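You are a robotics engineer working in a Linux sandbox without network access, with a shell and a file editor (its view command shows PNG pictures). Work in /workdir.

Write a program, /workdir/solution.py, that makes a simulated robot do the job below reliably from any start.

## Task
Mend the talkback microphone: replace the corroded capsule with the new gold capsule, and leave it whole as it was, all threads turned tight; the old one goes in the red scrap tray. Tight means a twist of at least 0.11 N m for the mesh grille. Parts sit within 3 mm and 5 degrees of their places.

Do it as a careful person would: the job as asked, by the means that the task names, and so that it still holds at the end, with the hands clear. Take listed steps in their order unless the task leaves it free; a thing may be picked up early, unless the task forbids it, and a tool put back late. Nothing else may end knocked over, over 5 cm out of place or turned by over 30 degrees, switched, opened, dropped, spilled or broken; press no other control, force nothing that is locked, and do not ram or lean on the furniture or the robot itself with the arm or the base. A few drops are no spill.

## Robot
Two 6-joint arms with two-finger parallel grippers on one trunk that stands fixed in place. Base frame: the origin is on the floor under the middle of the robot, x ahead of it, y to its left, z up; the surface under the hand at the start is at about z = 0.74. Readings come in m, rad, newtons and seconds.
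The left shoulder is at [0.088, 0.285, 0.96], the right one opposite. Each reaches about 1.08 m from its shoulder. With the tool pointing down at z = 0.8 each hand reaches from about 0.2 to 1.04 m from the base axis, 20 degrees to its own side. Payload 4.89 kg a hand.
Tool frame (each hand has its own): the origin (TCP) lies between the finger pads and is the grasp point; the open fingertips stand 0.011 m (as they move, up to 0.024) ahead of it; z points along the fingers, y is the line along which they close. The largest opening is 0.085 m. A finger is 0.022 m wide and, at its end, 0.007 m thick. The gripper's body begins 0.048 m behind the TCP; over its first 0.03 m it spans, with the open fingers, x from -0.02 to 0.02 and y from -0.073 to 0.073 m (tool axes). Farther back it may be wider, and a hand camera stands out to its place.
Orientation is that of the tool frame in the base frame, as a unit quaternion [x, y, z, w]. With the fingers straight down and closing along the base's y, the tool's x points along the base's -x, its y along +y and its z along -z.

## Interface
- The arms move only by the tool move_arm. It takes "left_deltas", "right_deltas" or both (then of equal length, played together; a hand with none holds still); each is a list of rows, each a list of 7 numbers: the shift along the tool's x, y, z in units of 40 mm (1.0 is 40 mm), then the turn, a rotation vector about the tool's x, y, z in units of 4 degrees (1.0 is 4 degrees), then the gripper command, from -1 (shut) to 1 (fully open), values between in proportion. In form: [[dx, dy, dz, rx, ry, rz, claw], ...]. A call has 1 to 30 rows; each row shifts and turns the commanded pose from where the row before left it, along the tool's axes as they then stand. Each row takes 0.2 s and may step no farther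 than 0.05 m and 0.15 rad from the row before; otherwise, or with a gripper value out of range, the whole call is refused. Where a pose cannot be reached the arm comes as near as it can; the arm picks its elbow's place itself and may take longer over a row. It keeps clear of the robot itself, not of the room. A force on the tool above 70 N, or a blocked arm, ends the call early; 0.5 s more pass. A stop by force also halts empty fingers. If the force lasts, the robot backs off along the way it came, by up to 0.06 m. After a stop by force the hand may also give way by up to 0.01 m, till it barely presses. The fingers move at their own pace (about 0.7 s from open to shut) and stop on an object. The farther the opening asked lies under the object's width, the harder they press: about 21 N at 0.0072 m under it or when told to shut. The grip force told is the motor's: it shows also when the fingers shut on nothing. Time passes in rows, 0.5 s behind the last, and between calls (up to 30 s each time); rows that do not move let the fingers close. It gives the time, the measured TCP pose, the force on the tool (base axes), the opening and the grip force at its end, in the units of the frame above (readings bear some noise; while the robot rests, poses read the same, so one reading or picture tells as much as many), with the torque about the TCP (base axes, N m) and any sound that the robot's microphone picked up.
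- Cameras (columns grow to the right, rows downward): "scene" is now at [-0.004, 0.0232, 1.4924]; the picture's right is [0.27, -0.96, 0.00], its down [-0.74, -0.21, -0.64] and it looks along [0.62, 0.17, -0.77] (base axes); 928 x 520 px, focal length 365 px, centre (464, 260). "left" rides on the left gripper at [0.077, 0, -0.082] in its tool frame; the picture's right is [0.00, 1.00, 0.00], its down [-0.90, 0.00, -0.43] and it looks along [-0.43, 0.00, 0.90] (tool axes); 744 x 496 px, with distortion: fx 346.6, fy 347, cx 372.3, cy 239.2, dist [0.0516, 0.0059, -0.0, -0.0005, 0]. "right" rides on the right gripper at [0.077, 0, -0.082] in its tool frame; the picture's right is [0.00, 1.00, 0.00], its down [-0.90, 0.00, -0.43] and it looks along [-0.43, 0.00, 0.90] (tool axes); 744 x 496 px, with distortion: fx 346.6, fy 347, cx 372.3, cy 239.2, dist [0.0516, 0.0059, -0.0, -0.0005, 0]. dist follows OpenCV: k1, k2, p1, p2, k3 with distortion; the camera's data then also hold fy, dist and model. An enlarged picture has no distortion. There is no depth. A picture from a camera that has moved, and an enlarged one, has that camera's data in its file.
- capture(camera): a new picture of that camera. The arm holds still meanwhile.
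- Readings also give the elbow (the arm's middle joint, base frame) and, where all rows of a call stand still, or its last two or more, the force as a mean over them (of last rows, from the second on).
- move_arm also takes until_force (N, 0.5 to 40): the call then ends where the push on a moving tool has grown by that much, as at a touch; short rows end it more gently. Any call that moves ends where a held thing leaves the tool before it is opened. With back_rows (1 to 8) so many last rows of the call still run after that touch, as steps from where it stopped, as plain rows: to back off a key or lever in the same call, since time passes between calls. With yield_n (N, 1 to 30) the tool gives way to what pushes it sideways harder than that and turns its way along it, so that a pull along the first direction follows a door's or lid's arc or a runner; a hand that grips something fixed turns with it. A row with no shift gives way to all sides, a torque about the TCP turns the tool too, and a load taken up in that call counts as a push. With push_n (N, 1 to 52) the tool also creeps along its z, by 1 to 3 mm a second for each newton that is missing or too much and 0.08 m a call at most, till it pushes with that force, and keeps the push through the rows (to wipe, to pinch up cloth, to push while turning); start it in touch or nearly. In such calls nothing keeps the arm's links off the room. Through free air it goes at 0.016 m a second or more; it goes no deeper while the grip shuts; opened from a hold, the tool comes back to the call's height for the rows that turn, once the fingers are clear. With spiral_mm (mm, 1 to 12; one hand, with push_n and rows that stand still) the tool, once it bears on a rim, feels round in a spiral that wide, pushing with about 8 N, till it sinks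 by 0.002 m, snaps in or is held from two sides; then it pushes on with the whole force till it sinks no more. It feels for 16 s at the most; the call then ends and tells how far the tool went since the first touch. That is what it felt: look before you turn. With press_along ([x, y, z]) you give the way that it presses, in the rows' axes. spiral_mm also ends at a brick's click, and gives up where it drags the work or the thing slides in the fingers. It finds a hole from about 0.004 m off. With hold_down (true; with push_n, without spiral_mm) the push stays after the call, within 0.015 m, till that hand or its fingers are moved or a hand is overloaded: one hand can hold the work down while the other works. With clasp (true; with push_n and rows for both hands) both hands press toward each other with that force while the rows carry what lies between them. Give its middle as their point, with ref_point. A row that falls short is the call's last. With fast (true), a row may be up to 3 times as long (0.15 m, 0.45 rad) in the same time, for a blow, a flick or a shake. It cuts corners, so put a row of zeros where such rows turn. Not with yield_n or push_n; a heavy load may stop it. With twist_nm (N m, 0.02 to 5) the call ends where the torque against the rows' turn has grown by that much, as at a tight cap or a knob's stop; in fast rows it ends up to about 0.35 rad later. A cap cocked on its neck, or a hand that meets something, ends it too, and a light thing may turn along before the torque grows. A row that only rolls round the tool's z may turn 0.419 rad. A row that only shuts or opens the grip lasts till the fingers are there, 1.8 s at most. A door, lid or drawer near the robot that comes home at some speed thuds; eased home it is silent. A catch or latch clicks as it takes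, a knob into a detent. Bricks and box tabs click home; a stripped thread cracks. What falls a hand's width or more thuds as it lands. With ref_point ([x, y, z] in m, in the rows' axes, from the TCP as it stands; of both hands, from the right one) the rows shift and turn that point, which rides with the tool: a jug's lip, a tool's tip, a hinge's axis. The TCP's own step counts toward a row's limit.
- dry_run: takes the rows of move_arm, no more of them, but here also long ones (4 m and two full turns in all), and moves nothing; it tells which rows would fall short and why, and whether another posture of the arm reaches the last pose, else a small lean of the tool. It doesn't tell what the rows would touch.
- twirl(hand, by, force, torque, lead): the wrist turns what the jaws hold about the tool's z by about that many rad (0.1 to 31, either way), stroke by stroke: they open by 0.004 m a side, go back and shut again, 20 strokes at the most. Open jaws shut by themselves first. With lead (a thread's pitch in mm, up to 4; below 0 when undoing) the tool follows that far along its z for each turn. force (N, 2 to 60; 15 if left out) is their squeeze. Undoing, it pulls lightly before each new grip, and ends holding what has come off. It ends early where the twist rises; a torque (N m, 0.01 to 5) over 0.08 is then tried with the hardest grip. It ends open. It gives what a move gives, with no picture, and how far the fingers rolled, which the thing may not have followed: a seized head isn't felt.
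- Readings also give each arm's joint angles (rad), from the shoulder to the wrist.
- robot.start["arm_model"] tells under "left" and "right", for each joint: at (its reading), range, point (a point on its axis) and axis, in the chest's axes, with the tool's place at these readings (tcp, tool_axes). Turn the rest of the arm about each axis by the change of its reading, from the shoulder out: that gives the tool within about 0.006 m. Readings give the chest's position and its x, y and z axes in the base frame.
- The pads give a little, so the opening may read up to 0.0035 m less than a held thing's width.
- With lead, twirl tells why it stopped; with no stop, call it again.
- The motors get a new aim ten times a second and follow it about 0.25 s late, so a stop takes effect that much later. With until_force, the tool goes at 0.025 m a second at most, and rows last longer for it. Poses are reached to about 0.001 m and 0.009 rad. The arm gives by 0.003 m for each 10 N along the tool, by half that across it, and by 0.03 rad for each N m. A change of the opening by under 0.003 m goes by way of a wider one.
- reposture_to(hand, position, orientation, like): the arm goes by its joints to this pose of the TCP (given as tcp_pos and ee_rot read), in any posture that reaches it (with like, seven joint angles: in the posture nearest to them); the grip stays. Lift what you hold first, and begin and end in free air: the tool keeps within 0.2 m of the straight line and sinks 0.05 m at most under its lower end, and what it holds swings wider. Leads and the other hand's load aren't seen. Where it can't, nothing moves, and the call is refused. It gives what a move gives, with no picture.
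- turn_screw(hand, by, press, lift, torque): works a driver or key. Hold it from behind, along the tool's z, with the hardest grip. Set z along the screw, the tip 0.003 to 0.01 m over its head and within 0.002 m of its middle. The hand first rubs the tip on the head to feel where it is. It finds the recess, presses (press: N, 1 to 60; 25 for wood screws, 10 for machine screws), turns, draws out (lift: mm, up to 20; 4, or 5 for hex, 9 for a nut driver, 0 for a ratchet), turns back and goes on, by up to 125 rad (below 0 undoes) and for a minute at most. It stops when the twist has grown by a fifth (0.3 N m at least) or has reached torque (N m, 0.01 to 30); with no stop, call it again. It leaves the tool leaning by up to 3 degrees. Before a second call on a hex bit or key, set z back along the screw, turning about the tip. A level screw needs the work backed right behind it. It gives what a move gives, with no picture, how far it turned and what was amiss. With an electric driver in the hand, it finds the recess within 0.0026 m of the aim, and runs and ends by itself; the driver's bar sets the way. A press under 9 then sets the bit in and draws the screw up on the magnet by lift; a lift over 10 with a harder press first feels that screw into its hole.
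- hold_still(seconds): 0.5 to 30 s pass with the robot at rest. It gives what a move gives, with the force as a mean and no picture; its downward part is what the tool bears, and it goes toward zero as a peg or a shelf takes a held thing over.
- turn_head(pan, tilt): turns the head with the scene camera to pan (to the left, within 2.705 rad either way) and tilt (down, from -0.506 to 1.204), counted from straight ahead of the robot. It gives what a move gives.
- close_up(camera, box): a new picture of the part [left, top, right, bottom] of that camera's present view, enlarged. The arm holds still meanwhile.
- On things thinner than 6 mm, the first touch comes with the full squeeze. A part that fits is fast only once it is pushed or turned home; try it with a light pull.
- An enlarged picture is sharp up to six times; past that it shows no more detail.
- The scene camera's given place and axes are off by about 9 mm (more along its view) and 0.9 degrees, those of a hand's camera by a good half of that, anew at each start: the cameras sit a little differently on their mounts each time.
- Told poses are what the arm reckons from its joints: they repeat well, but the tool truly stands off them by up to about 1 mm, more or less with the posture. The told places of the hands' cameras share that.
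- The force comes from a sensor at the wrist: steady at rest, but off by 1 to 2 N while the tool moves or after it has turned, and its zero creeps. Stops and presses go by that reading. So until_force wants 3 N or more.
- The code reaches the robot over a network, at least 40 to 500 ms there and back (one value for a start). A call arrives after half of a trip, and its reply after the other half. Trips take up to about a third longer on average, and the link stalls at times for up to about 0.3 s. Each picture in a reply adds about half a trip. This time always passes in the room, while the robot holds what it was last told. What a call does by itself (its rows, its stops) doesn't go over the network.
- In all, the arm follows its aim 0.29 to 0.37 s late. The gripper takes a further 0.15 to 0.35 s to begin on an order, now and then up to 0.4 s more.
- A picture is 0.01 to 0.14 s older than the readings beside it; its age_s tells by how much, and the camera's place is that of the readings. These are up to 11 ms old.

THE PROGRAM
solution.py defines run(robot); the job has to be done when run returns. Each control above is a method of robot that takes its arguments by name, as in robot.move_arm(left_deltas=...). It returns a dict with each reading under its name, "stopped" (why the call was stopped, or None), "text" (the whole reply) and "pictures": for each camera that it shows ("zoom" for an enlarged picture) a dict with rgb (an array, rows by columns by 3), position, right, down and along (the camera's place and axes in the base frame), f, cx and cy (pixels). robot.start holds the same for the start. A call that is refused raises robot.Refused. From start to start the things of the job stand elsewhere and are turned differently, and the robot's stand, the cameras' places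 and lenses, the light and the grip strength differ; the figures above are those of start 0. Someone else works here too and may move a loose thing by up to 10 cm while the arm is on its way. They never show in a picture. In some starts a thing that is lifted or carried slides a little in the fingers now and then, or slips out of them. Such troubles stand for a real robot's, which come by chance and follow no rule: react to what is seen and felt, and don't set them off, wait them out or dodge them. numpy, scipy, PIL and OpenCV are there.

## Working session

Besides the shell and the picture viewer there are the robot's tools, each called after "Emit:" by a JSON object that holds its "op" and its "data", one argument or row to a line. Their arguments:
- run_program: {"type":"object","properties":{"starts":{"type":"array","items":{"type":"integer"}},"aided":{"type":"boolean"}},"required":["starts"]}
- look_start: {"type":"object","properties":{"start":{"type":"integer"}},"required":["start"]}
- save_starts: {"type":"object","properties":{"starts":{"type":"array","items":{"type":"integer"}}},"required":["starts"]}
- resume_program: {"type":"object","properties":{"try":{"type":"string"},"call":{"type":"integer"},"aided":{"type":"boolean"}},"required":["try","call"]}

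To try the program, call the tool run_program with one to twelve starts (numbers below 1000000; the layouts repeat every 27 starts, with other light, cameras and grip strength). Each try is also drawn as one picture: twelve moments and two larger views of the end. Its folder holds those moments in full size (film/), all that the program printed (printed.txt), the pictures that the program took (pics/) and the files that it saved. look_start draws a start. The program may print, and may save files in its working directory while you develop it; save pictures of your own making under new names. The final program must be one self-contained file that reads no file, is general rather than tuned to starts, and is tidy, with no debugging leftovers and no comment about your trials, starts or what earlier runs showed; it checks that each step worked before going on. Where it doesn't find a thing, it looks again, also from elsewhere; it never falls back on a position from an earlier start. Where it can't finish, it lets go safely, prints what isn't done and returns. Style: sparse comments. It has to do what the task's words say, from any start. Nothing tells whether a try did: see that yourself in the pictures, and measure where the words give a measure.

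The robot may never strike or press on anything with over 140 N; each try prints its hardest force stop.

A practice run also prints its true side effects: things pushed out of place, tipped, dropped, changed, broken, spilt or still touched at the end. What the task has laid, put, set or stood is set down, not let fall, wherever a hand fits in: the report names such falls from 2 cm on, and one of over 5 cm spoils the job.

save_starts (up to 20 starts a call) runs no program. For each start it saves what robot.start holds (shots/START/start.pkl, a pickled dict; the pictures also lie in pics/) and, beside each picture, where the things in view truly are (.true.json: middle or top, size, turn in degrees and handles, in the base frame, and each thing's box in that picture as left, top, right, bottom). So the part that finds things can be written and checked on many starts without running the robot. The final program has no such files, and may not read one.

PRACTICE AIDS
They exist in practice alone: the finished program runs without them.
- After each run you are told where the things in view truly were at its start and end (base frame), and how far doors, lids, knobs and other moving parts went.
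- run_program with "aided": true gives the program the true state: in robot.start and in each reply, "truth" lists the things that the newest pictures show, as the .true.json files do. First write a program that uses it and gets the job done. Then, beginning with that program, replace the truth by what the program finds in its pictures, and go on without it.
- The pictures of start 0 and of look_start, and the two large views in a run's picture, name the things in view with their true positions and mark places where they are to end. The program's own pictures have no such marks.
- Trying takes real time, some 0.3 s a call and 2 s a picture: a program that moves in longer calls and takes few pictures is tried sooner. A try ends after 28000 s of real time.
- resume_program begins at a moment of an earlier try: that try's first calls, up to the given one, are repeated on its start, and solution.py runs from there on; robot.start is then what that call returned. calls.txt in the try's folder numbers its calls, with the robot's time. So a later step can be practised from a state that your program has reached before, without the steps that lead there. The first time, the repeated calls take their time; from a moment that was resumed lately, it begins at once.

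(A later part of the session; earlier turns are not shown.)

```bash
cd /workdir; ls; ls dev runs; cat dev/a_head.py; cat dev/b_arm.py
```

```text
dev
pics
runs
shots
solution.py
start0
v
dev:
a_head.py
b_arm.py
c_view.py
collect.py
collect2.py
d_fit.py
logger.py
model.py
mont.py
paint.py
util.py
x0.py

runs:
003_start2
004_start0
005_start0
006_start0
007_start0
008_start0
009_start0
010_start1
010_start2
010_start3
011_start1
011_start11
011_start2
011_start3
011_start4
011_start5
012_start4
013_start4
014_start4
015_start4
016_start16
016_start19
016_start24
016_start6
016_start7
016_start8
"""Replaces the capsule of the talkback microphone.

The microphone is a stack: a capsule that snaps into the neck, a foam liner
over it and a mesh grille that screws onto the neck.
"""
import cv2
import numpy as np
from scipy import ndimage
from scipy.optimize import least_squares
from scipy.spatial.transform import Rotation

TABLE = 0.74
UP = np.array([0.0, 0.0, 1.0])
WIDEST = 0.085


class Trouble(Exception):
    """A step did not work out."""


def unit(v):
    return np.asarray(v, float) / np.linalg.norm(v)


def turn(vector):
    return Rotation.from_rotvec(vector).as_matrix()


def heading(angle):
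    return np.array([np.cos(angle), np.sin(angle), 0.0])


def angle_between(a, b):
    return np.arccos(np.clip(a @ b, -1, 1))


def apart(a, b):
    return np.hypot(a[0] - b[0], a[1] - b[1])


def at_height(point, z):
    return np.array([point[0], point[1], z])


class Arm:
    """One arm: its kinematics, the pose it was last told, and its moves."""

    def __init__(self, robot, side):
        self.robot, self.side = robot, side
        self.reply = robot.start
        self.told = self.pose()
        self.opening = WIDEST
        model = robot.start["arm_model"][side]
        chest = np.array(robot.start["chest position"])
        joints, tcp = model["point"] + chest, model["tcp"] + chest
        across, along = np.array(model["axis"][1]), np.array(model["tool_axes"][2])
        self.base = joints[0]
        self.upper = np.linalg.norm(np.cross(joints[3] - joints[1], across))
        self.fore = np.linalg.norm(np.cross(joints[4] - joints[3], across))
        self.hand = (tcp - joints[5]) @ along
        wrist = tcp - self.hand * along
        self.link = np.linalg.norm(wrist - joints[5])
        self.offset = (wrist - self.base) @ across

    def read(self, name):
        return np.array(self.reply[f"{self.side}_{name}"])

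    def pose(self):
        return self.read("tcp_pos"), Rotation.from_quat(self.read("ee_rot")).as_matrix()

    def wrist(self, pos, along):
        """The wrist's middle, the axis of its last joint but one, and the arm's plane."""
        middle = pos - self.hand * along
        x, y, _ = middle - self.base
        swing = np.arctan2(y, x) - np.arcsin(np.clip(self.offset / np.hypot(x, y), -1, 1))
        across = heading(swing + np.pi / 2)
        return middle, unit(np.cross(along, across)), across

    def slack(self, pos, along):
        """How far the arm is from being stretched straight."""
        middle, axis, across = self.wrist(pos, along)
        span = np.cross(middle - self.link * axis - self.base, across)
        return self.upper + self.fore - np.linalg.norm(span)

    def axes(self, pos, along=-UP, roll=0.0):
        x = turn(along * roll) @ -self.wrist(pos, along)[1]
        return np.column_stack([x, np.cross(along, x), along])

    def roll(self, pos, axes):
        zero = self.axes(pos, axes[:, 2])
        return np.arctan2(axes[:, 0] @ zero[:, 1], axes[:, 0] @ zero[:, 0])

    def call(self, name, **arguments):
        self.reply = getattr(self.robot, name)(**arguments)
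        return self.reply

    def send(self, steps, **how):
        claw = 2 * np.clip(self.opening / WIDEST, 0, 1) - 1
        rows = [[float(v) for v in (*step, claw)] for step in steps]
        return self.call("move_arm", **{f"{self.side}_deltas": rows}, **how)

    def move(self, pos, axes=None, speed=0.2, **how):
        """Goes straight to a pose. Tells whether it got there without a stop."""
        start, first = self.told
        axes = first if axes is None else axes
        rolls = self.roll(start, first), self.roll(pos, axes)
        swing = abs(rolls[1] - rolls[0]) + 1.5 * angle_between(first[:, 2], axes[:, 2])
        length = np.linalg.norm(pos - start)
        count = int(1.5 * max(length / (0.2 * speed), (swing + 2 * length) / 0.14)) + 1
        poses = [self.told]
        for t in np.arange(1, count + 1) / count:
            t = t * t * (3 - 2 * t)
            p = start + t * (pos - start)
            along = unit(first[:, 2] + t * (axes[:, 2] - first[:, 2]))
            poses.append((p, self.axes(p, along, rolls[0] + t * (rolls[1] - rolls[0]))))
        steps = [(*(a.T @ (q - p) / 0.04), *(Rotation.from_matrix(a.T @ b).as_rotvec(True) / 4))
                 for (p, a), (q, b) in zip(poses, poses[1:])]
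        for i in range(0, count, 30):
            if self.send(steps[i:i + 30], **how)["stopped"]:
                self.told = self.pose()
                return False
            self.told = poses[min(i + 30, count)]
        return True

    def grip(self, opening):
        self.opening = opening
        self.send([np.zeros(6)])
        return self.read("finger_gap")

    def feel_in(self, force, spiral):
        """Pushes what is held straight down, feeling round for its seat."""
        way = [float(v) for v in self.told[1].T @ -UP]
        self.send([np.zeros(6)] * 5, push_n=force, spiral_mm=spiral, press_along=way)
        self.told = self.pose()

    def twirl(self, **how):
        self.call("twirl", hand=self.side, **how)
        self.told = self.pose()
        self.opening = 0.0 if self.read("grip_force") > 3 else float(self.read("finger_gap"))
```

```bash
cd /workdir; cat dev/c_view.py; cat dev/d_fit.py; cat dev/logger.py dev/util.py dev/paint.py dev/model.py
```

```text
def disc(radius):
    return cv2.getStructuringElement(cv2.MORPH_ELLIPSE, (2 * int(radius) + 1,) * 2)


def opened(mask, radius):
    return cv2.morphologyEx(mask.astype(np.uint8), cv2.MORPH_OPEN, disc(radius))


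def closed(mask, radius):
    return cv2.morphologyEx(mask.astype(np.uint8), cv2.MORPH_CLOSE, disc(radius))


def sample(image, pixels):
    pixels = np.atleast_2d(pixels[..., 0]), np.atleast_2d(pixels[..., 1])
    return cv2.remap(image.astype(np.float32, copy=False), *np.float32(pixels), cv2.INTER_LINEAR)


class View:
    """A picture, its camera, and its pixels sorted by colour."""

    def __init__(self, picture, mount=np.zeros(6), hidden=()):
        self.picture, self.hidden = picture, list(hidden)
        self.focal = np.array([picture["f"], picture.get("fy", picture["f"])])
        self.centre = np.array([picture["cx"], picture["cy"]])
        self.lens = np.array(picture.get("dist", np.zeros(5)), float)
        self.size = np.array(picture["rgb"].shape[1::-1])
        self.rgb = cv2.GaussianBlur(picture["rgb"].astype(np.float32), (0, 0), 0.8)
        self.remount(mount)
        self.masks = self.sort_colours()

    def remount(self, mount):
        """Corrects the told camera pose by a shift and a turn in its own axes."""
        axes = np.column_stack([self.picture[k] for k in ("right", "down", "along")])
        self.place = self.picture["position"] + axes @ mount[:3]
        self.axes = axes @ turn(mount[3:])

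    def project(self, points):
        local = (points - self.place) @ self.axes
        depth = np.maximum(local[..., 2], 0.01)
        x, y = np.clip(local[..., 0] / depth, -4, 4), np.clip(local[..., 1] / depth, -4, 4)
        k1, k2, p1, p2, k3 = self.lens
        r = x * x + y * y
        gain = 1 + r * (k1 + r * (k2 + r * k3)) + 2 * (p1 * y + p2 * x)
        return np.stack([x * gain + p2 * r, y * gain + p1 * r], -1) * self.focal + self.centre

    def on_level(self, pixel, z):
        ray = cv2.undistortPoints((pixel - self.centre) / self.focal, np.eye(3), self.lens)
        ray = self.axes @ [*ray.ravel(), 1]
        return self.place + ray * (z - self.place[2]) / min(ray[2], -0.05)

    def scale(self, point):
        """Pixels to the metre at a point."""
        return self.focal[0] / max((point - self.place) @ self.axes[:, 2], 0.03)

    def shows(self, pixels, margin=0):
        return np.all((pixels >= margin) & (pixels <= self.size - 1 - margin), -1)

    def sort_colours(self):
        hue, sat, value = cv2.split(cv2.cvtColor(self.rgb / 255, cv2.COLOR_RGB2HSV))
        tan = (hue > 20) & (hue < 60) & (sat > 0.32) & (sat < 0.62)
        if tan.sum() < 500:
            tan[:] = True
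        wood = np.median(self.rgb[tan & (value >= np.median(value[tan]))], axis=0)
        # The table's wood serves as the reference for colour and brightness.
        even = self.rgb * np.float32([1.0, 0.85, 0.61]) / np.maximum(wood, 1)
        hue, sat, value = cv2.split(cv2.cvtColor(even, cv2.COLOR_RGB2HSV))

        def hues(low, high):
            return (hue - low) % 360 < high - low

        grey = np.log(self.rgb[..., 1] + 12)
        rough = cv2.morphologyEx(grey, cv2.MORPH_CLOSE, disc(3)) \
            - cv2.morphologyEx(grey, cv2.MORPH_OPEN, disc(3))
        self.hsv = hue, sat, value, rough
        return {
            "wood": hues(24, 52) & (sat > 0.3) & (sat < 0.58) & (value > 0.35) & (rough < 0.2),
            "paper": (sat < 0.27) & (value > 0.6),
            "blue": hues(198, 235) & (sat > 0.2) & (value > 0.1),
            "red": hues(-15, 14) & (sat > 0.45) & (value > 0.15),
            "gold": hues(24, 60) & (sat > 0.64) & (value > 0.12),
            "yellow": hues(40, 60) & (sat > 0.62) & (value > 0.12),
            "green": hues(70, 168) & (sat > 0.18) & (value > 0.06),
            "mesh": (rough > 0.2) & (sat < 0.55),
        }


def lathe(*profile):
    """Points of a convex round body, from pairs of radius and height in mm."""
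    angles = np.linspace(0, 2 * np.pi, 60, endpoint=False)
    return np.array([(r * np.cos(a), r * np.sin(a), h) for r, h in profile for a in angles]) / 1000


def box(*spans):
    return np.array([(x, y, z) for x in spans[0] for y in spans[1] for z in spans[2]])


def placed(points, middle, axis):
    """Points of a round body, moved so that it has this middle and this axis."""
    pivot = np.cross(UP, axis)
    pivot = unit(pivot) if pivot.any() else heading(0)
    return points @ turn(pivot * angle_between(UP, axis)).T + middle


class Thing:
    """A round thing made of convex pieces, and where it was last seen."""

    def __init__(self, name, colour, pieces, hold=0.0):
        self.name, self.colour, self.hold = name, colour, hold
        self.radius, _, self.height = np.vstack(pieces).max(0)
        self.pieces = [piece - UP * self.height / 2 for piece in pieces]
        self.middle, self.axis = None, UP


def depth_in(corners, pixels):
    """How far pixels lie inside the convex hull of some corners."""
    hull = cv2.convexHull(np.float32(corners))[:, 0]
    along = np.roll(hull, -1, 0) - hull
    inward = along[:, ::-1] * [-1, 1] / (np.linalg.norm(along, axis=1, keepdims=True) + 1e-9)
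    return (pixels @ inward.T - np.sum(hull * inward, 1)).min(1)


def outline(view, thing, middle, axis):
    """The visible silhouette: points of the body, their pixels and outward normals."""
    flats = [view.project(placed(piece, middle, axis)) for piece in thing.pieces]
    covers = [view.project(corners) for corners in view.hidden]
    pitch = view.scale(middle) * thing.radius / 14
    found = []
    for piece, flat in zip(thing.pieces, flats):
        order = cv2.convexHull(np.float32(flat), returnPoints=False)[:, 0]
        order = np.append(order, order[0])
        sides = np.diff(flat[order], axis=0)
        lengths = np.linalg.norm(sides, axis=1) + 1e-9
        ends = np.cumsum(lengths)
        marks = np.arange(0, ends[-1], pitch)
        i = np.searchsorted(ends, marks)
        back = ((ends[i] - marks) / lengths[i])[:, None]
        points = back * piece[order[i]] + (1 - back) * piece[order[i + 1]]
        pixels = view.project(placed(points, middle, axis))
        normals = sides[i, ::-1] * [1, -1] / lengths[i, None]
        keep = view.shows(pixels, 6)
        for other in flats:
            if other is not flat:
                keep &= depth_in(other, pixels) < 0
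        for cover in covers:
            keep &= depth_in(cover, pixels) < -3
        found.append((points[keep], pixels[keep], normals[keep]))
    return [np.vstack(column) for column in zip(*found)]


def edges(view, thing, middle, axis, reach):
    """Silhouette points with the nearby edge in the picture, its normal and its clearness."""
    points, pixels, normals = outline(view, thing, middle, axis)
    if len(points) < 12:
        raise Trouble(f"the {thing.name} is out of view")
    steps = np.arange(-int(reach) - 5, int(reach) + 6)
    lines = pixels[:, None] + steps[:, None] * normals[:, None]
    colours = np.log(sample(view.rgb, lines) + 40)
    slope = np.linalg.norm(np.gradient(colours, axis=1), axis=2)
    member = sample(view.masks[thing.colour], lines)
    leaving = np.clip(member[:, :-10] - member[:, 10:], 0, 1)
    best = np.argmax(slope[:, 5:-5] * (0.3 + leaving), axis=1) + 5
    near = best[:, None] + np.arange(-2, 3)
    weights = np.take_along_axis(slope, near, 1) ** 2 + 1e-9
    shift = np.sum(weights * steps[near], 1) / weights.sum(1)
    clear = np.minimum(np.sqrt(weights[:, 2]) / 0.05, 1)
    return points, pixels + shift[:, None] * normals, normals, clear


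def misfit(view, found, middle, axis):
    points, pixels, normals, _ = found
    return np.sum((view.project(placed(points, middle, axis)) - pixels) * normals, 1)


import pickle as _pk
np.set_printoptions(precision=4, suppress=True, linewidth=220)
class Logged:
    def __init__(s, robot, verbose=True):
        s._r=robot; s.start=robot.start; s.Refused=robot.Refused; s.log=[]; s.truth={}; s.tag=''; s.n=0; s.f=open('trace.txt','w'); s.read=robot.start
        s._note('start',{},robot.start)
    def say(s,*a):
        print(*a,file=s.f,flush=True)
    def _note(s,name,kw,r):
        known=('clock','left_','right_','chest','head pan','left joints','right joints','taken')
        if 'clock' in r: s.read=r
        h=kw.get('hand') or ('left' if 'left_deltas' in kw else 'right' if 'right_deltas' in kw else None)
        opts={k:(np.round(v,3).tolist() if not isinstance(v,str) else v) for k,v in kw.items() if 'deltas' not in k and k!='hand'}
        extra=[l.replace('the commanded pose now lies on the row\'s line, as far along as the tool got','').replace('the commanded pose is now the measured one','').replace('the force on the tool changed by as much as was asked','touch') for l in r['text'].split('\n') if not l.startswith(known) and 'of its own' not in l]
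        if h and 'clock' in r:
            s.say(s.n,s.tag,name,r['clock'],h,r[h+'_tcp_pos'],'q6',r[h+'_joint angles'][6],'F',r.get(h+'_mean force',r[h+'_contact_force']),'Tz',r[h+'_torque'][2],'gap',r[h+'_finger_gap'],r[h+'_grip_force'],opts or '',extra or '')
        else: s.say(s.n,s.tag,name,opts,extra or '')
        for t in r.get('truth') or []:
            if 'centre' in t and 'shirt' not in t['name']:
                o=s.truth.get(t['name'])
                if o is None or any(o[k]!=t[k] for k in ('centre','tilt')): s.say('      T',t['name'],t['centre'],t['yaw'],t['tilt'],t['foot_top_z'])
                s.truth[t['name']]=t
        if r.get('pictures'):
            e=dict(n=s.n,tag=s.tag,name=name,kw=kw,truth=dict(s.truth),fresh=[t['name'] for t in r.get('truth') or []],read={k:v for k,v in s.read.items() if k not in('pictures','truth')},pictures={})
            for k,p in r['pictures'].items():
                q=dict(p); q['rgb']=cv2.imencode('.png',p['rgb'],[cv2.IMWRITE_PNG_COMPRESSION,1])[1]; e['pictures'][k]=q
            s.log.append(e)
    def __getattr__(s,name):
        def f(**kw):
            s.n+=1
            r=getattr(s._r,name)(**kw); s._note(name,kw,r); return r
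        return f
    def save(s):
        _pk.dump(s.log,open('log.pkl','wb'))
import pickle, cv2, numpy as np, glob
np.set_printoptions(precision=4,suppress=True,linewidth=220)
def load(run):
    L=pickle.load(open(f'{run}/log.pkl','rb'))
    for e in L:
        for k,p in e['pictures'].items(): p['rgb']=cv2.imdecode(p['rgb'],1)
        e['pic']=list(e['pictures'].values())[0]
    return L
def mont(ims,cols,w,out='v/m.png',labels=None,ar=2/3):
    o=[]
    for i,im in enumerate(ims):
        if im.ndim==2: im=np.dstack([im]*3)
        h=int(w*ar); s=min(w/im.shape[1],h/im.shape[0])
        im=cv2.resize(im,None,fx=s,fy=s,interpolation=cv2.INTER_AREA if s<1 else cv2.INTER_LINEAR)
        c=np.zeros((h,w,3),np.uint8); c[:min(h,im.shape[0]),:min(w,im.shape[1])]=im[:h,:w,::-1]
        if labels: cv2.putText(c,str(labels[i]),(3,14),0,0.45,(0,255,255),1)
        o.append(c)
    while len(o)%cols: o.append(o[0]*0)
    cv2.imwrite(out,np.vstack([np.hstack(o[i:i+cols]) for i in range(0,len(o),cols)]))
import sys; sys.path.insert(0,'dev')
from util import *
for f in ('a_head','c_view'): exec(open(f'dev/{f}.py').read())
C=dict(wood=(150,120,80),paper=(255,255,255),blue=(0,0,255),red=(255,0,0),gold=(255,140,0),yellow=(255,255,0),green=(0,200,0),mesh=(255,0,255))
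def paint(v):
    o=np.zeros_like(v.picture['rgb'])
    for k,c in C.items(): o[v.masks[k]]=c
    return o
if __name__=='__main__':
  ims=[]
  for s,tags in ((2,[('scene',1),('after corroded capsule',0)]),(11,[('scene',1),('look gold capsule',0)]),(3,[('look mesh grille',1),('mic',1)])):
    L=load(f'runs/011_start{s}')
    for t,i in tags:
        e=[e for e in L if e['tag']==t][i]; v=View(e['pic']); ims+=[e['pic']['rgb'],paint(v)]
  mont(ims,4,480)
_MODEL={'left': {'at': [-0.20595, 0.01134, 0.0, 1.85127, 1.86192, 1.5701, -0.20682], 'range': [[-2.96706, 2.96706], [-1.65806, 1.95477], [0.0, 0.0], [0.03491, 2.86234], [-1.15192, 4.76475], [-2.96706, 2.96706], [-3.05433, 3.05433]], 'point': [[0.06, 0.42, 0.0], [0.0882, 0.2849, 0.0], [0.0882, 0.2849, 0.0], [0.0661, 0.4141, 0.425], [0.4336, 0.4909, 0.3122], [0.4596, 0.3666, 0.3122], [0.5574, 0.3869, 0.2121]], 'axis': [[0.0, 0.0, -1.0], [-0.2045, 0.9789, 0.0], [0.0, 0.0, 0.0], [-0.2045, 0.9789, 0.0], [0.2045, -0.9789, 0.0], [0.9789, 0.2045, -0.0007], [0.0005, 0.0009, 1.0]], 'slides': [False, False, False, False, False, False, False], 'tcp': [0.5574, 0.3868, 0.0701], 'tool_axes': [[-1.0, 0.0009, 0.0005], [0.0009, 1.0, -0.0009], [-0.0005, -0.0009, -1.0]]}, 'right': {'at': [0.44558, 0.30927, 0.0, 1.40674, 1.71653, 1.57045, 0.44488], 'range': [[-2.96706, 2.96706], [-1.65806, 1.95477], [0.0, 0.0], [0.03491, 2.86234], [-1.15192, 4.76475], [-2.96706, 2.96706], [-3.05433, 3.05433]], 'point': [[0.06, -0.42, 0.0], [0.0005, -0.2955, 0.0], [0.0005, -0.2955, 0.0], [0.1737, -0.3579, 0.4048], [0.5237, -0.1908, 0.3481], [0.469, -0.0762, 0.3481], [0.5593, -0.033, 0.2481]], 'axis': [[0.0, 0.0, 1.0], [-0.431, 0.9024, 0.0], [0.0, 0.0, 0.0], [-0.431, 0.9024, 0.0], [0.431, -0.9024, 0.0], [-0.9024, -0.431, -0.0005], [0.0003, 0.0004, -1.0]], 'slides':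 [False, False, False, False, False, False, False], 'tcp': [0.5593, -0.033, 0.1061], 'tool_axes': [[-1.0, -0.0007, -0.0003], [-0.0007, 1.0, 0.0004], [0.0003, 0.0004, -1.0]]}}

class Patched:
    def __init__(s,robot):
        s._r=robot; s.Refused=robot.Refused
        s.start=dict(robot.start)
        if 'left_tcp_pos' not in s.start: s.start.update({k:v for k,v in robot.hold_still(seconds=0.5).items() if k!='pictures'})
        s.start.setdefault('arm_model',_MODEL)
    def __getattr__(s,n): return getattr(s._r,n)
```

```bash
cd /workdir; cat dev/collect.py; cat dev/collect2.py
```

```text
def proj(c,p):
    d=np.array(p)-c['position']; z=d@c['along']
    return c['cx']+c['f']*(d@c['right'])/z, c['cy']+c['f']*(d@c['down'])/z
def run(robot):
    L=Logged(robot)
    try: job(L)
    except Trouble as e:
        print('TROUBLE',e, L.tag, L.n); L.tag='trouble'; L.hold_still(seconds=3); L.capture(camera='scene'); L.capture(camera='left'); L.capture(camera='right')
    finally: L.save()
def job(L):
    arms={s:Arm(L,s) for s in ('left','right')}
    def rest(a):
        p=a.base+[0.45,0,0.2]; a.move(at_height(a.told[0],max(1.05,a.told[0][2])) ) if a.slack(at_height(a.told[0],1.05),a.told[1][:,2])>0.01 else 0; a.move(p,a.axes(p))
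    for a in arms.values(): rest(a)
    L.tag='scene'; sc=L.capture(camera='scene')['pictures']['scene']
    L.close_up(camera='scene',box=[464-200,260-112,464+200,260+112])
    T=lambda n:np.array(L.truth[n]['centre'])
    m=T('talkback microphone')
    A=min(arms.values(),key=lambda a:apart(a.base,m))
    def zoom(a,p,w):
        P,R=a.told
        c=dict(position=P+R@[.077,0,-.082],right=R@[0,1,0],down=R@[-.903,0,-.43],along=R@[-.43,0,.903],f=347,cx=372,cy=240)
        u,v=proj(c,p); w=w*347/((p-c['position'])@c['along'])
        L.close_up(camera=a.side,box=[int(u-w*1.5),int(v-w),int(u+w*1.5),int(v+w)])
    def travel(a,p,R,z=0.90,speed=0.2):
        z=max(z,p[2])
        if a.told[0][2]<z-0.002: a.move(at_height(a.told[0],z),speed=speed)
        a.move(at_height(p,z),R,speed=speed)
        if p[2]<z-0.001: a.move(p,speed=speed)
        L.say('   err',(a.pose()[0]-p)*1000,Rotation.from_matrix(R.T@a.pose()[1]).as_rotvec(True))
    def leaned(a,p,lean):
        R=a.axes(p); return R@turn([0,-lean,0])
    def need(a,ps):
        for lean in np.radians([0,10,20,30]):
            if all(a.slack(p,leaned(a,p,lean)[:,2])>0.015 for p in ps): return lean
        return 9
    L.tag='calib'
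    for z,roll in ((0.95,0),(0.92,1.5),(0.92,-1.5),(0.88,0)):
        p=at_height(T('talkback microphone'),z); travel(A,p,A.axes(p,roll=roll),z=z); L.capture(camera=A.side)
    m=T('talkback microphone')
    # parking
    hsv=cv2.cvtColor(cv2.blur(sc['rgb'],(3,3)).astype(np.float32)/255,cv2.COLOR_RGB2HSV)
    u,v=map(int,proj(sc,m)); v0=np.median(hsv[v-40:v+40,u-40:u+40,2])
    w=((hsv[...,0]>20)&(hsv[...,0]<60)&(hsv[...,1]>0.27)&(hsv[...,1]<0.6)&(hsv[...,2]>0.65*v0)).astype(np.uint8)
    g=np.stack(np.meshgrid(np.arange(-.4,.4,.005)+m[0],np.arange(-.4,.4,.005)+m[1],[0.74],indexing='ij'),-1)[:,:,0]
    U,V=proj(sc,g); free=ndimage.distance_transform_edt(cv2.remap(w,U.astype(np.float32),V.astype(np.float32),0))*.005
    spots=[]
    for i in range(2):
        cost=np.linalg.norm(g-m,axis=-1)+10*np.maximum(0.07-free,0)+0.3*np.linalg.norm(g-A.base,axis=-1)
        spots.append(g[np.unravel_index(cost.argmin(),cost.shape)]); free=np.minimum(free,np.linalg.norm(g-spots[-1],axis=-1)-0.02)
    H={'mesh grille':(0.043,0.0605,0.046),'foam liner':(0.032,0.034,0.032),'gold capsule':(0.024,0.034,0.036),'corroded capsule':(0.024,0.034,0.036)}
    def held(a,n):
        if abs(a.read('finger_gap')-H[n][0])>0.004: raise Trouble('lost '+n)
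    def inhand(a,n):
        L.tag='held '+n; zoom(a,a.told[0]+a.told[1]@[0,0,0.012],0.032 if n!='mesh grille' else 0.045)
        d=(T(n)-a.pose()[0]); L.say('  INHAND',n,(a.pose()[1].T@d*1000).round(1),L.truth[n]['tilt'])
        return d
    def pick(a,n,lean=0):
        d,h,g=H[n]; a.opening=0.085
        for i in range(3):
            c=T(n); foot=L.truth[n]['foot_top_z'][0]; p=at_height(c,foot+g+0.011*np.sin(lean)); R=leaned(a,p,lean); p=p-0.01*UP-0.01*R[:,2]
            travel(a,at_height(p,foot+h+0.035),R)
            L.tag='look '+n; L.capture(camera=a.side)
            if apart(c,T(n))<0.002: break
            print('MOVED',n,c,T(n),L.n)
        a.opening=d+0.025
        a.move(p,speed=0.08)
        if apart(c,T(n))>0.002: print('MOVED late',n,c,T(n),L.n); return pick(a,n,lean)
        a.grip(0); held(a,n)
    def put(a,n,spot,lean=0,z0=0.74):
        d,h,g=H[n]; p=at_height(spot,z0+g+0.012)
        travel(a,p,leaned(a,p,lean),z=a.told[0][2],speed=0.15); held(a,n); inhand(a,n)
        a.move(p-0.025*UP,speed=0.02,until_force=4); held(a,n)
        a.grip(d+0.02); a.move(a.told[0]+0.05*UP); L.tag='after '+n; L.capture(camera=a.side)
    def mount(a,n,z,force,lean=0):
        d,h,g=H[n]
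        a.move(a.told[0]+0.03*UP,speed=0.08); held(a,n); inhand(a,n)
        p=at_height(T('talkback microphone'),z+g+0.015)
        travel(a,p,leaned(a,p,lean),z=p[2],speed=0.15); held(a,n); o=inhand(a,n)
        a.move(at_height(T('talkback microphone'),z+h/2+0.004)-o,speed=0.05); held(a,n)
        a.feel_in(force,4)
        a.grip(d+0.02)
    n='mesh grille'; pick(A,n)
    for i in range(4):
        A.twirl(by=-30,force=25,lead=-1)
        if A.reply['stopped']: break
    held(A,n)
    A.move(at_height(A.told[0],0.90),speed=0.05); held(A,n); inhand(A,n); put(A,n,spots[0])
    p=at_height(m,0.9); travel(A,p,A.axes(p)); L.tag='mic'; L.capture(camera=A.side)
    n='foam liner'; pick(A,n); A.move(at_height(A.told[0],0.88),speed=0.05); held(A,n); inhand(A,n); put(A,n,spots[1])
    travel(A,p,A.axes(p)); L.tag='mic'; L.capture(camera=A.side)
    tr=[t for t in L.read['truth']+L.start['truth'] if 'tray' in t['name']][0]; tr=np.array(tr.get('top') or tr['centre'])
    lean=min(0.5,need(A,[at_height(tr,0.86)]))
    n='corroded capsule'; pick(A,n,lean); A.move(at_height(A.told[0],0.86),speed=0.03); held(A,n); inhand(A,n)
    p=at_height(tr,0.86); travel(A,p,leaned(A,p,lean),z=0.86); L.tag='tray'; r=L.capture(camera=A.side)
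    t2=[t for t in r['truth'] if 'tray' in t['name']][0]; t2=np.array(t2.get('top') or t2['centre'])
    if apart(tr,t2)>0.003: print('MOVED tray',tr,t2)
    put(A,n,t2,lean,0.744)
    n='gold capsule'; ps=[at_height(T(n),0.9),at_height(m,0.9)]
    B=min(arms.values(),key=lambda a:need(a,ps)-0.4*(a is A)); lean=need(B,ps)
    print('hands',A.side,B.side,np.degrees(lean))
    if B is not A: rest(A)
    pick(B,n,lean); mount(B,n,0.808,14,lean)
    B.move(B.told[0]+0.05*UP); L.tag='after '+n; L.capture(camera=B.side)
    if B is not A: rest(B)
    n='foam liner'; pick(A,n); mount(A,n,0.834,6); A.move(A.told[0]+0.05*UP); L.tag='after '+n; L.capture(camera=A.side)
    n='mesh grille'; pick(A,n); mount(A,n,0.842,6)
    p=at_height(T('talkback microphone'),0.846); A.move(p,A.axes(p))
    for i in range(4):
        A.twirl(by=30,force=25,lead=1,torque=0.17)
        if A.reply['stopped']: break
    A.move(A.told[0]+0.06*UP); L.tag='after '+n; L.capture(camera=A.side)
def proj(c,p):
    d=np.array(p)-c['position']; z=d@c['along']
    return c['cx']+c['f']*(d@c['right'])/z, c['cy']+c['f']*(d@c['down'])/z
def run(robot):
    L=Logged(robot)
    try: job(L)
    except Trouble as e:
        print('TROUBLE',e, L.tag, L.n); L.tag='trouble'; L.hold_still(seconds=3); L.capture(camera='scene'); L.capture(camera='left'); L.capture(camera='right')
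    finally: L.save()
def job(L):
    arms={s:Arm(L,s) for s in ('left','right')}
    def rest(a):
        p=a.base+[0.45,0,0.2]; a.move(at_height(a.told[0],max(1.05,a.told[0][2])) ) if a.slack(at_height(a.told[0],1.05),a.told[1][:,2])>0.01 else 0; a.move(p,a.axes(p))
    for a in arms.values(): rest(a)
    L.tag='scene'; sc=L.capture(camera='scene')['pictures']['scene']
    L.close_up(camera='scene',box=[464-200,260-112,464+200,260+112])
    T=lambda n:np.array(L.truth[n]['centre'])
    m=T('talkback microphone')
    A=min(arms.values(),key=lambda a:apart(a.base,m))
    def zoom(a,p,w):
        P,R=a.told
        c=dict(position=P+R@[.077,0,-.082],right=R@[0,1,0],down=R@[-.903,0,-.43],along=R@[-.43,0,.903],f=347,cx=372,cy=240)
        u,v=proj(c,p); w=w*347/((p-c['position'])@c['along'])
        L.close_up(camera=a.side,box=[int(u-w*1.5),int(v-w),int(u+w*1.5),int(v+w)])
    def travel(a,p,R,z=0.90,speed=0.2):
        z=max(z,p[2])
        if a.told[0][2]<z-0.002: a.move(at_height(a.told[0],z),speed=speed)
        a.move(at_height(p,z),R,speed=speed)
        if p[2]<z-0.001: a.move(p,speed=speed)
        L.say('   err',(a.pose()[0]-p)*1000,Rotation.from_matrix(R.T@a.pose()[1]).as_rotvec(True))
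    def leaned(a,p,lean):
        R=a.axes(p); return R@turn([0,-lean,0])
    def need(a,ps):
        for lean in np.radians([0,10,20,30]):
            if all(a.slack(p,leaned(a,p,lean)[:,2])>0.015 for p in ps): return lean
        return 9
    L.tag='calib'
    def around(c,w,poses,full=False):
        for d,roll,lean in poses:
            z=leaned(A,c,lean)[:,2]; p=c-d*z
            if A.slack(p,z)<0.01: continue
            R=A.axes(p,z,roll); travel(A,p,R,z=0.89 if apart(A.told[0],p)>0.04 else p[2])
            if full: L.capture(camera=A.side)
            zoom(A,c,w)
    around(at_height(m,0.78),0.08,[(0.18,0,0),(0.115,1.6,0),(0.115,-1.6,0),(0.115,0,0),(0.15,0,0.5),(0.15,2.9,0.3)])
    m=T('talkback microphone')
    # parking
    hsv=cv2.cvtColor(cv2.blur(sc['rgb'],(3,3)).astype(np.float32)/255,cv2.COLOR_RGB2HSV)
    u,v=map(int,proj(sc,m)); v0=np.median(hsv[v-40:v+40,u-40:u+40,2])
    w=((hsv[...,0]>20)&(hsv[...,0]<60)&(hsv[...,1]>0.27)&(hsv[...,1]<0.6)&(hsv[...,2]>0.65*v0)).astype(np.uint8)
    g=np.stack(np.meshgrid(np.arange(-.4,.4,.005)+m[0],np.arange(-.4,.4,.005)+m[1],[0.74],indexing='ij'),-1)[:,:,0]
    U,V=proj(sc,g); free=ndimage.distance_transform_edt(cv2.remap(w,U.astype(np.float32),V.astype(np.float32),0))*.005
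    spots=[]
    for i in range(2):
        cost=np.linalg.norm(g-m,axis=-1)+10*np.maximum(0.07-free,0)+0.3*np.linalg.norm(g-A.base,axis=-1)
        spots.append(g[np.unravel_index(cost.argmin(),cost.shape)]); free=np.minimum(free,np.linalg.norm(g-spots[-1],axis=-1)-0.02)
    H={'mesh grille':(0.043,0.0605,0.046),'foam liner':(0.032,0.034,0.032),'gold capsule':(0.024,0.034,0.036),'corroded capsule':(0.024,0.034,0.036)}
    def held(a,n):
        if abs(a.read('finger_gap')-H[n][0])>0.004: raise Trouble('lost '+n)
    def inhand(a,n):
        L.tag='held '+n; zoom(a,a.told[0]+a.told[1]@[0,0,0.012],0.032 if n!='mesh grille' else 0.045)
        d=(T(n)-a.pose()[0]); L.say('  INHAND',n,(a.pose()[1].T@d*1000).round(1),L.truth[n]['tilt'])
        return d
    def pick(a,n,lean=0):
        d,h,g=H[n]; a.opening=0.085
        for i in range(3):
            c=T(n); foot=L.truth[n]['foot_top_z'][0]; p=at_height(c,foot+g+0.011*np.sin(lean)); R=leaned(a,p,lean); p=p-0.01*UP-0.01*R[:,2]
            travel(a,at_height(p,foot+h+0.035),R)
            L.tag='look '+n; L.capture(camera=a.side)
            if apart(c,T(n))<0.002: break
            print('MOVED',n,c,T(n),L.n)
        a.opening=d+0.025
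        a.move(p,speed=0.08)
        if apart(c,T(n))>0.002: print('MOVED late',n,c,T(n),L.n); return pick(a,n,lean)
        a.grip(0); held(a,n)
    def put(a,n,spot,lean=0,z0=0.74):
        d,h,g=H[n]; p=at_height(spot,z0+g+0.012)
        travel(a,p,leaned(a,p,lean),z=a.told[0][2],speed=0.15); held(a,n); inhand(a,n)
        a.move(p-0.025*UP,speed=0.02,until_force=4); held(a,n)
        a.grip(d+0.02); a.move(a.told[0]+0.05*UP); L.tag='after '+n; L.capture(camera=a.side)
    def mount(a,n,z,force,lean=0):
        d,h,g=H[n]
        a.move(a.told[0]+0.03*UP,speed=0.08); held(a,n); inhand(a,n)
        p=at_height(T('talkback microphone'),z+g+0.015)
        travel(a,p,leaned(a,p,lean),z=p[2],speed=0.15); held(a,n); o=inhand(a,n)
        a.move(at_height(T('talkback microphone'),z+h/2+0.004)-o,speed=0.05); held(a,n)
        a.feel_in(force,4)
        a.grip(d+0.02)
    n='mesh grille'; pick(A,n)
    for i in range(4):
        A.twirl(by=-30,force=25,lead=-1)
        if A.reply['stopped']: break
    held(A,n)
    A.move(at_height(A.told[0],0.90),speed=0.05); held(A,n); inhand(A,n); put(A,n,spots[0])
    p=at_height(m,0.9); travel(A,p,A.axes(p)); L.tag='mic'; L.capture(camera=A.side)
    n='foam liner'; pick(A,n); A.move(at_height(A.told[0],0.88),speed=0.05); held(A,n); inhand(A,n); put(A,n,spots[1])
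    travel(A,p,A.axes(p)); L.tag='mic'; L.capture(camera=A.side)
    tr=[t for t in L.read['truth']+L.start['truth'] if 'tray' in t['name']][0]; tr=np.array(tr.get('top') or tr['centre'])
    lean=min(0.5,need(A,[at_height(tr,0.86)]))
    n='corroded capsule'; pick(A,n,lean); A.move(at_height(A.told[0],0.86),speed=0.03); held(A,n); inhand(A,n)
    p=at_height(tr,0.86); travel(A,p,leaned(A,p,lean),z=0.86); L.tag='tray'; r=L.capture(camera=A.side)
    t2=[t for t in r['truth'] if 'tray' in t['name']][0]; t2=np.array(t2.get('top') or t2['centre'])
    if apart(tr,t2)>0.003: print('MOVED tray',tr,t2)
    put(A,n,t2,lean,0.744)
    L.tag='bare'; around(at_height(m,0.78),0.08,[(0.08,0,0),(0.1,0,0.5)])
    names=('gold capsule','foam liner','mesh grille','corroded capsule')
    for n in names:
        L.tag='up '+n; around(T(n),0.04,[(0.07,0,0),(0.11,1.5,0.3)])
    for k,n in enumerate(names):
        lean=need(A,[at_height(T(n),0.9)])
        if lean>1: continue
        pick(A,n,lean); p=at_height(A.told[0],0.87); A.move(p)
        if k==0: A.move(p,leaned(A,p,lean+0.3))
        if k==3: p=at_height((p+m)/2,0.87); A.move(p)
        if k in(1,2): A.move(p,leaned(A,p,0.7))
        A.grip(0.085); L.hold_still(seconds=4); L.tag='fallen'; L.close_up(camera='scene',box=[464-200,260-112,464+200,260+112])
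        print(n,p,T(n),L.truth[n]['tilt'])
        if T(n)[2]>0.74:
            L.tag='down '+n; around(T(n),0.045,[(0.1,0,lean),(0.1,1.5,lean),(0.1,-1.5,lean+0.3)],True)
```

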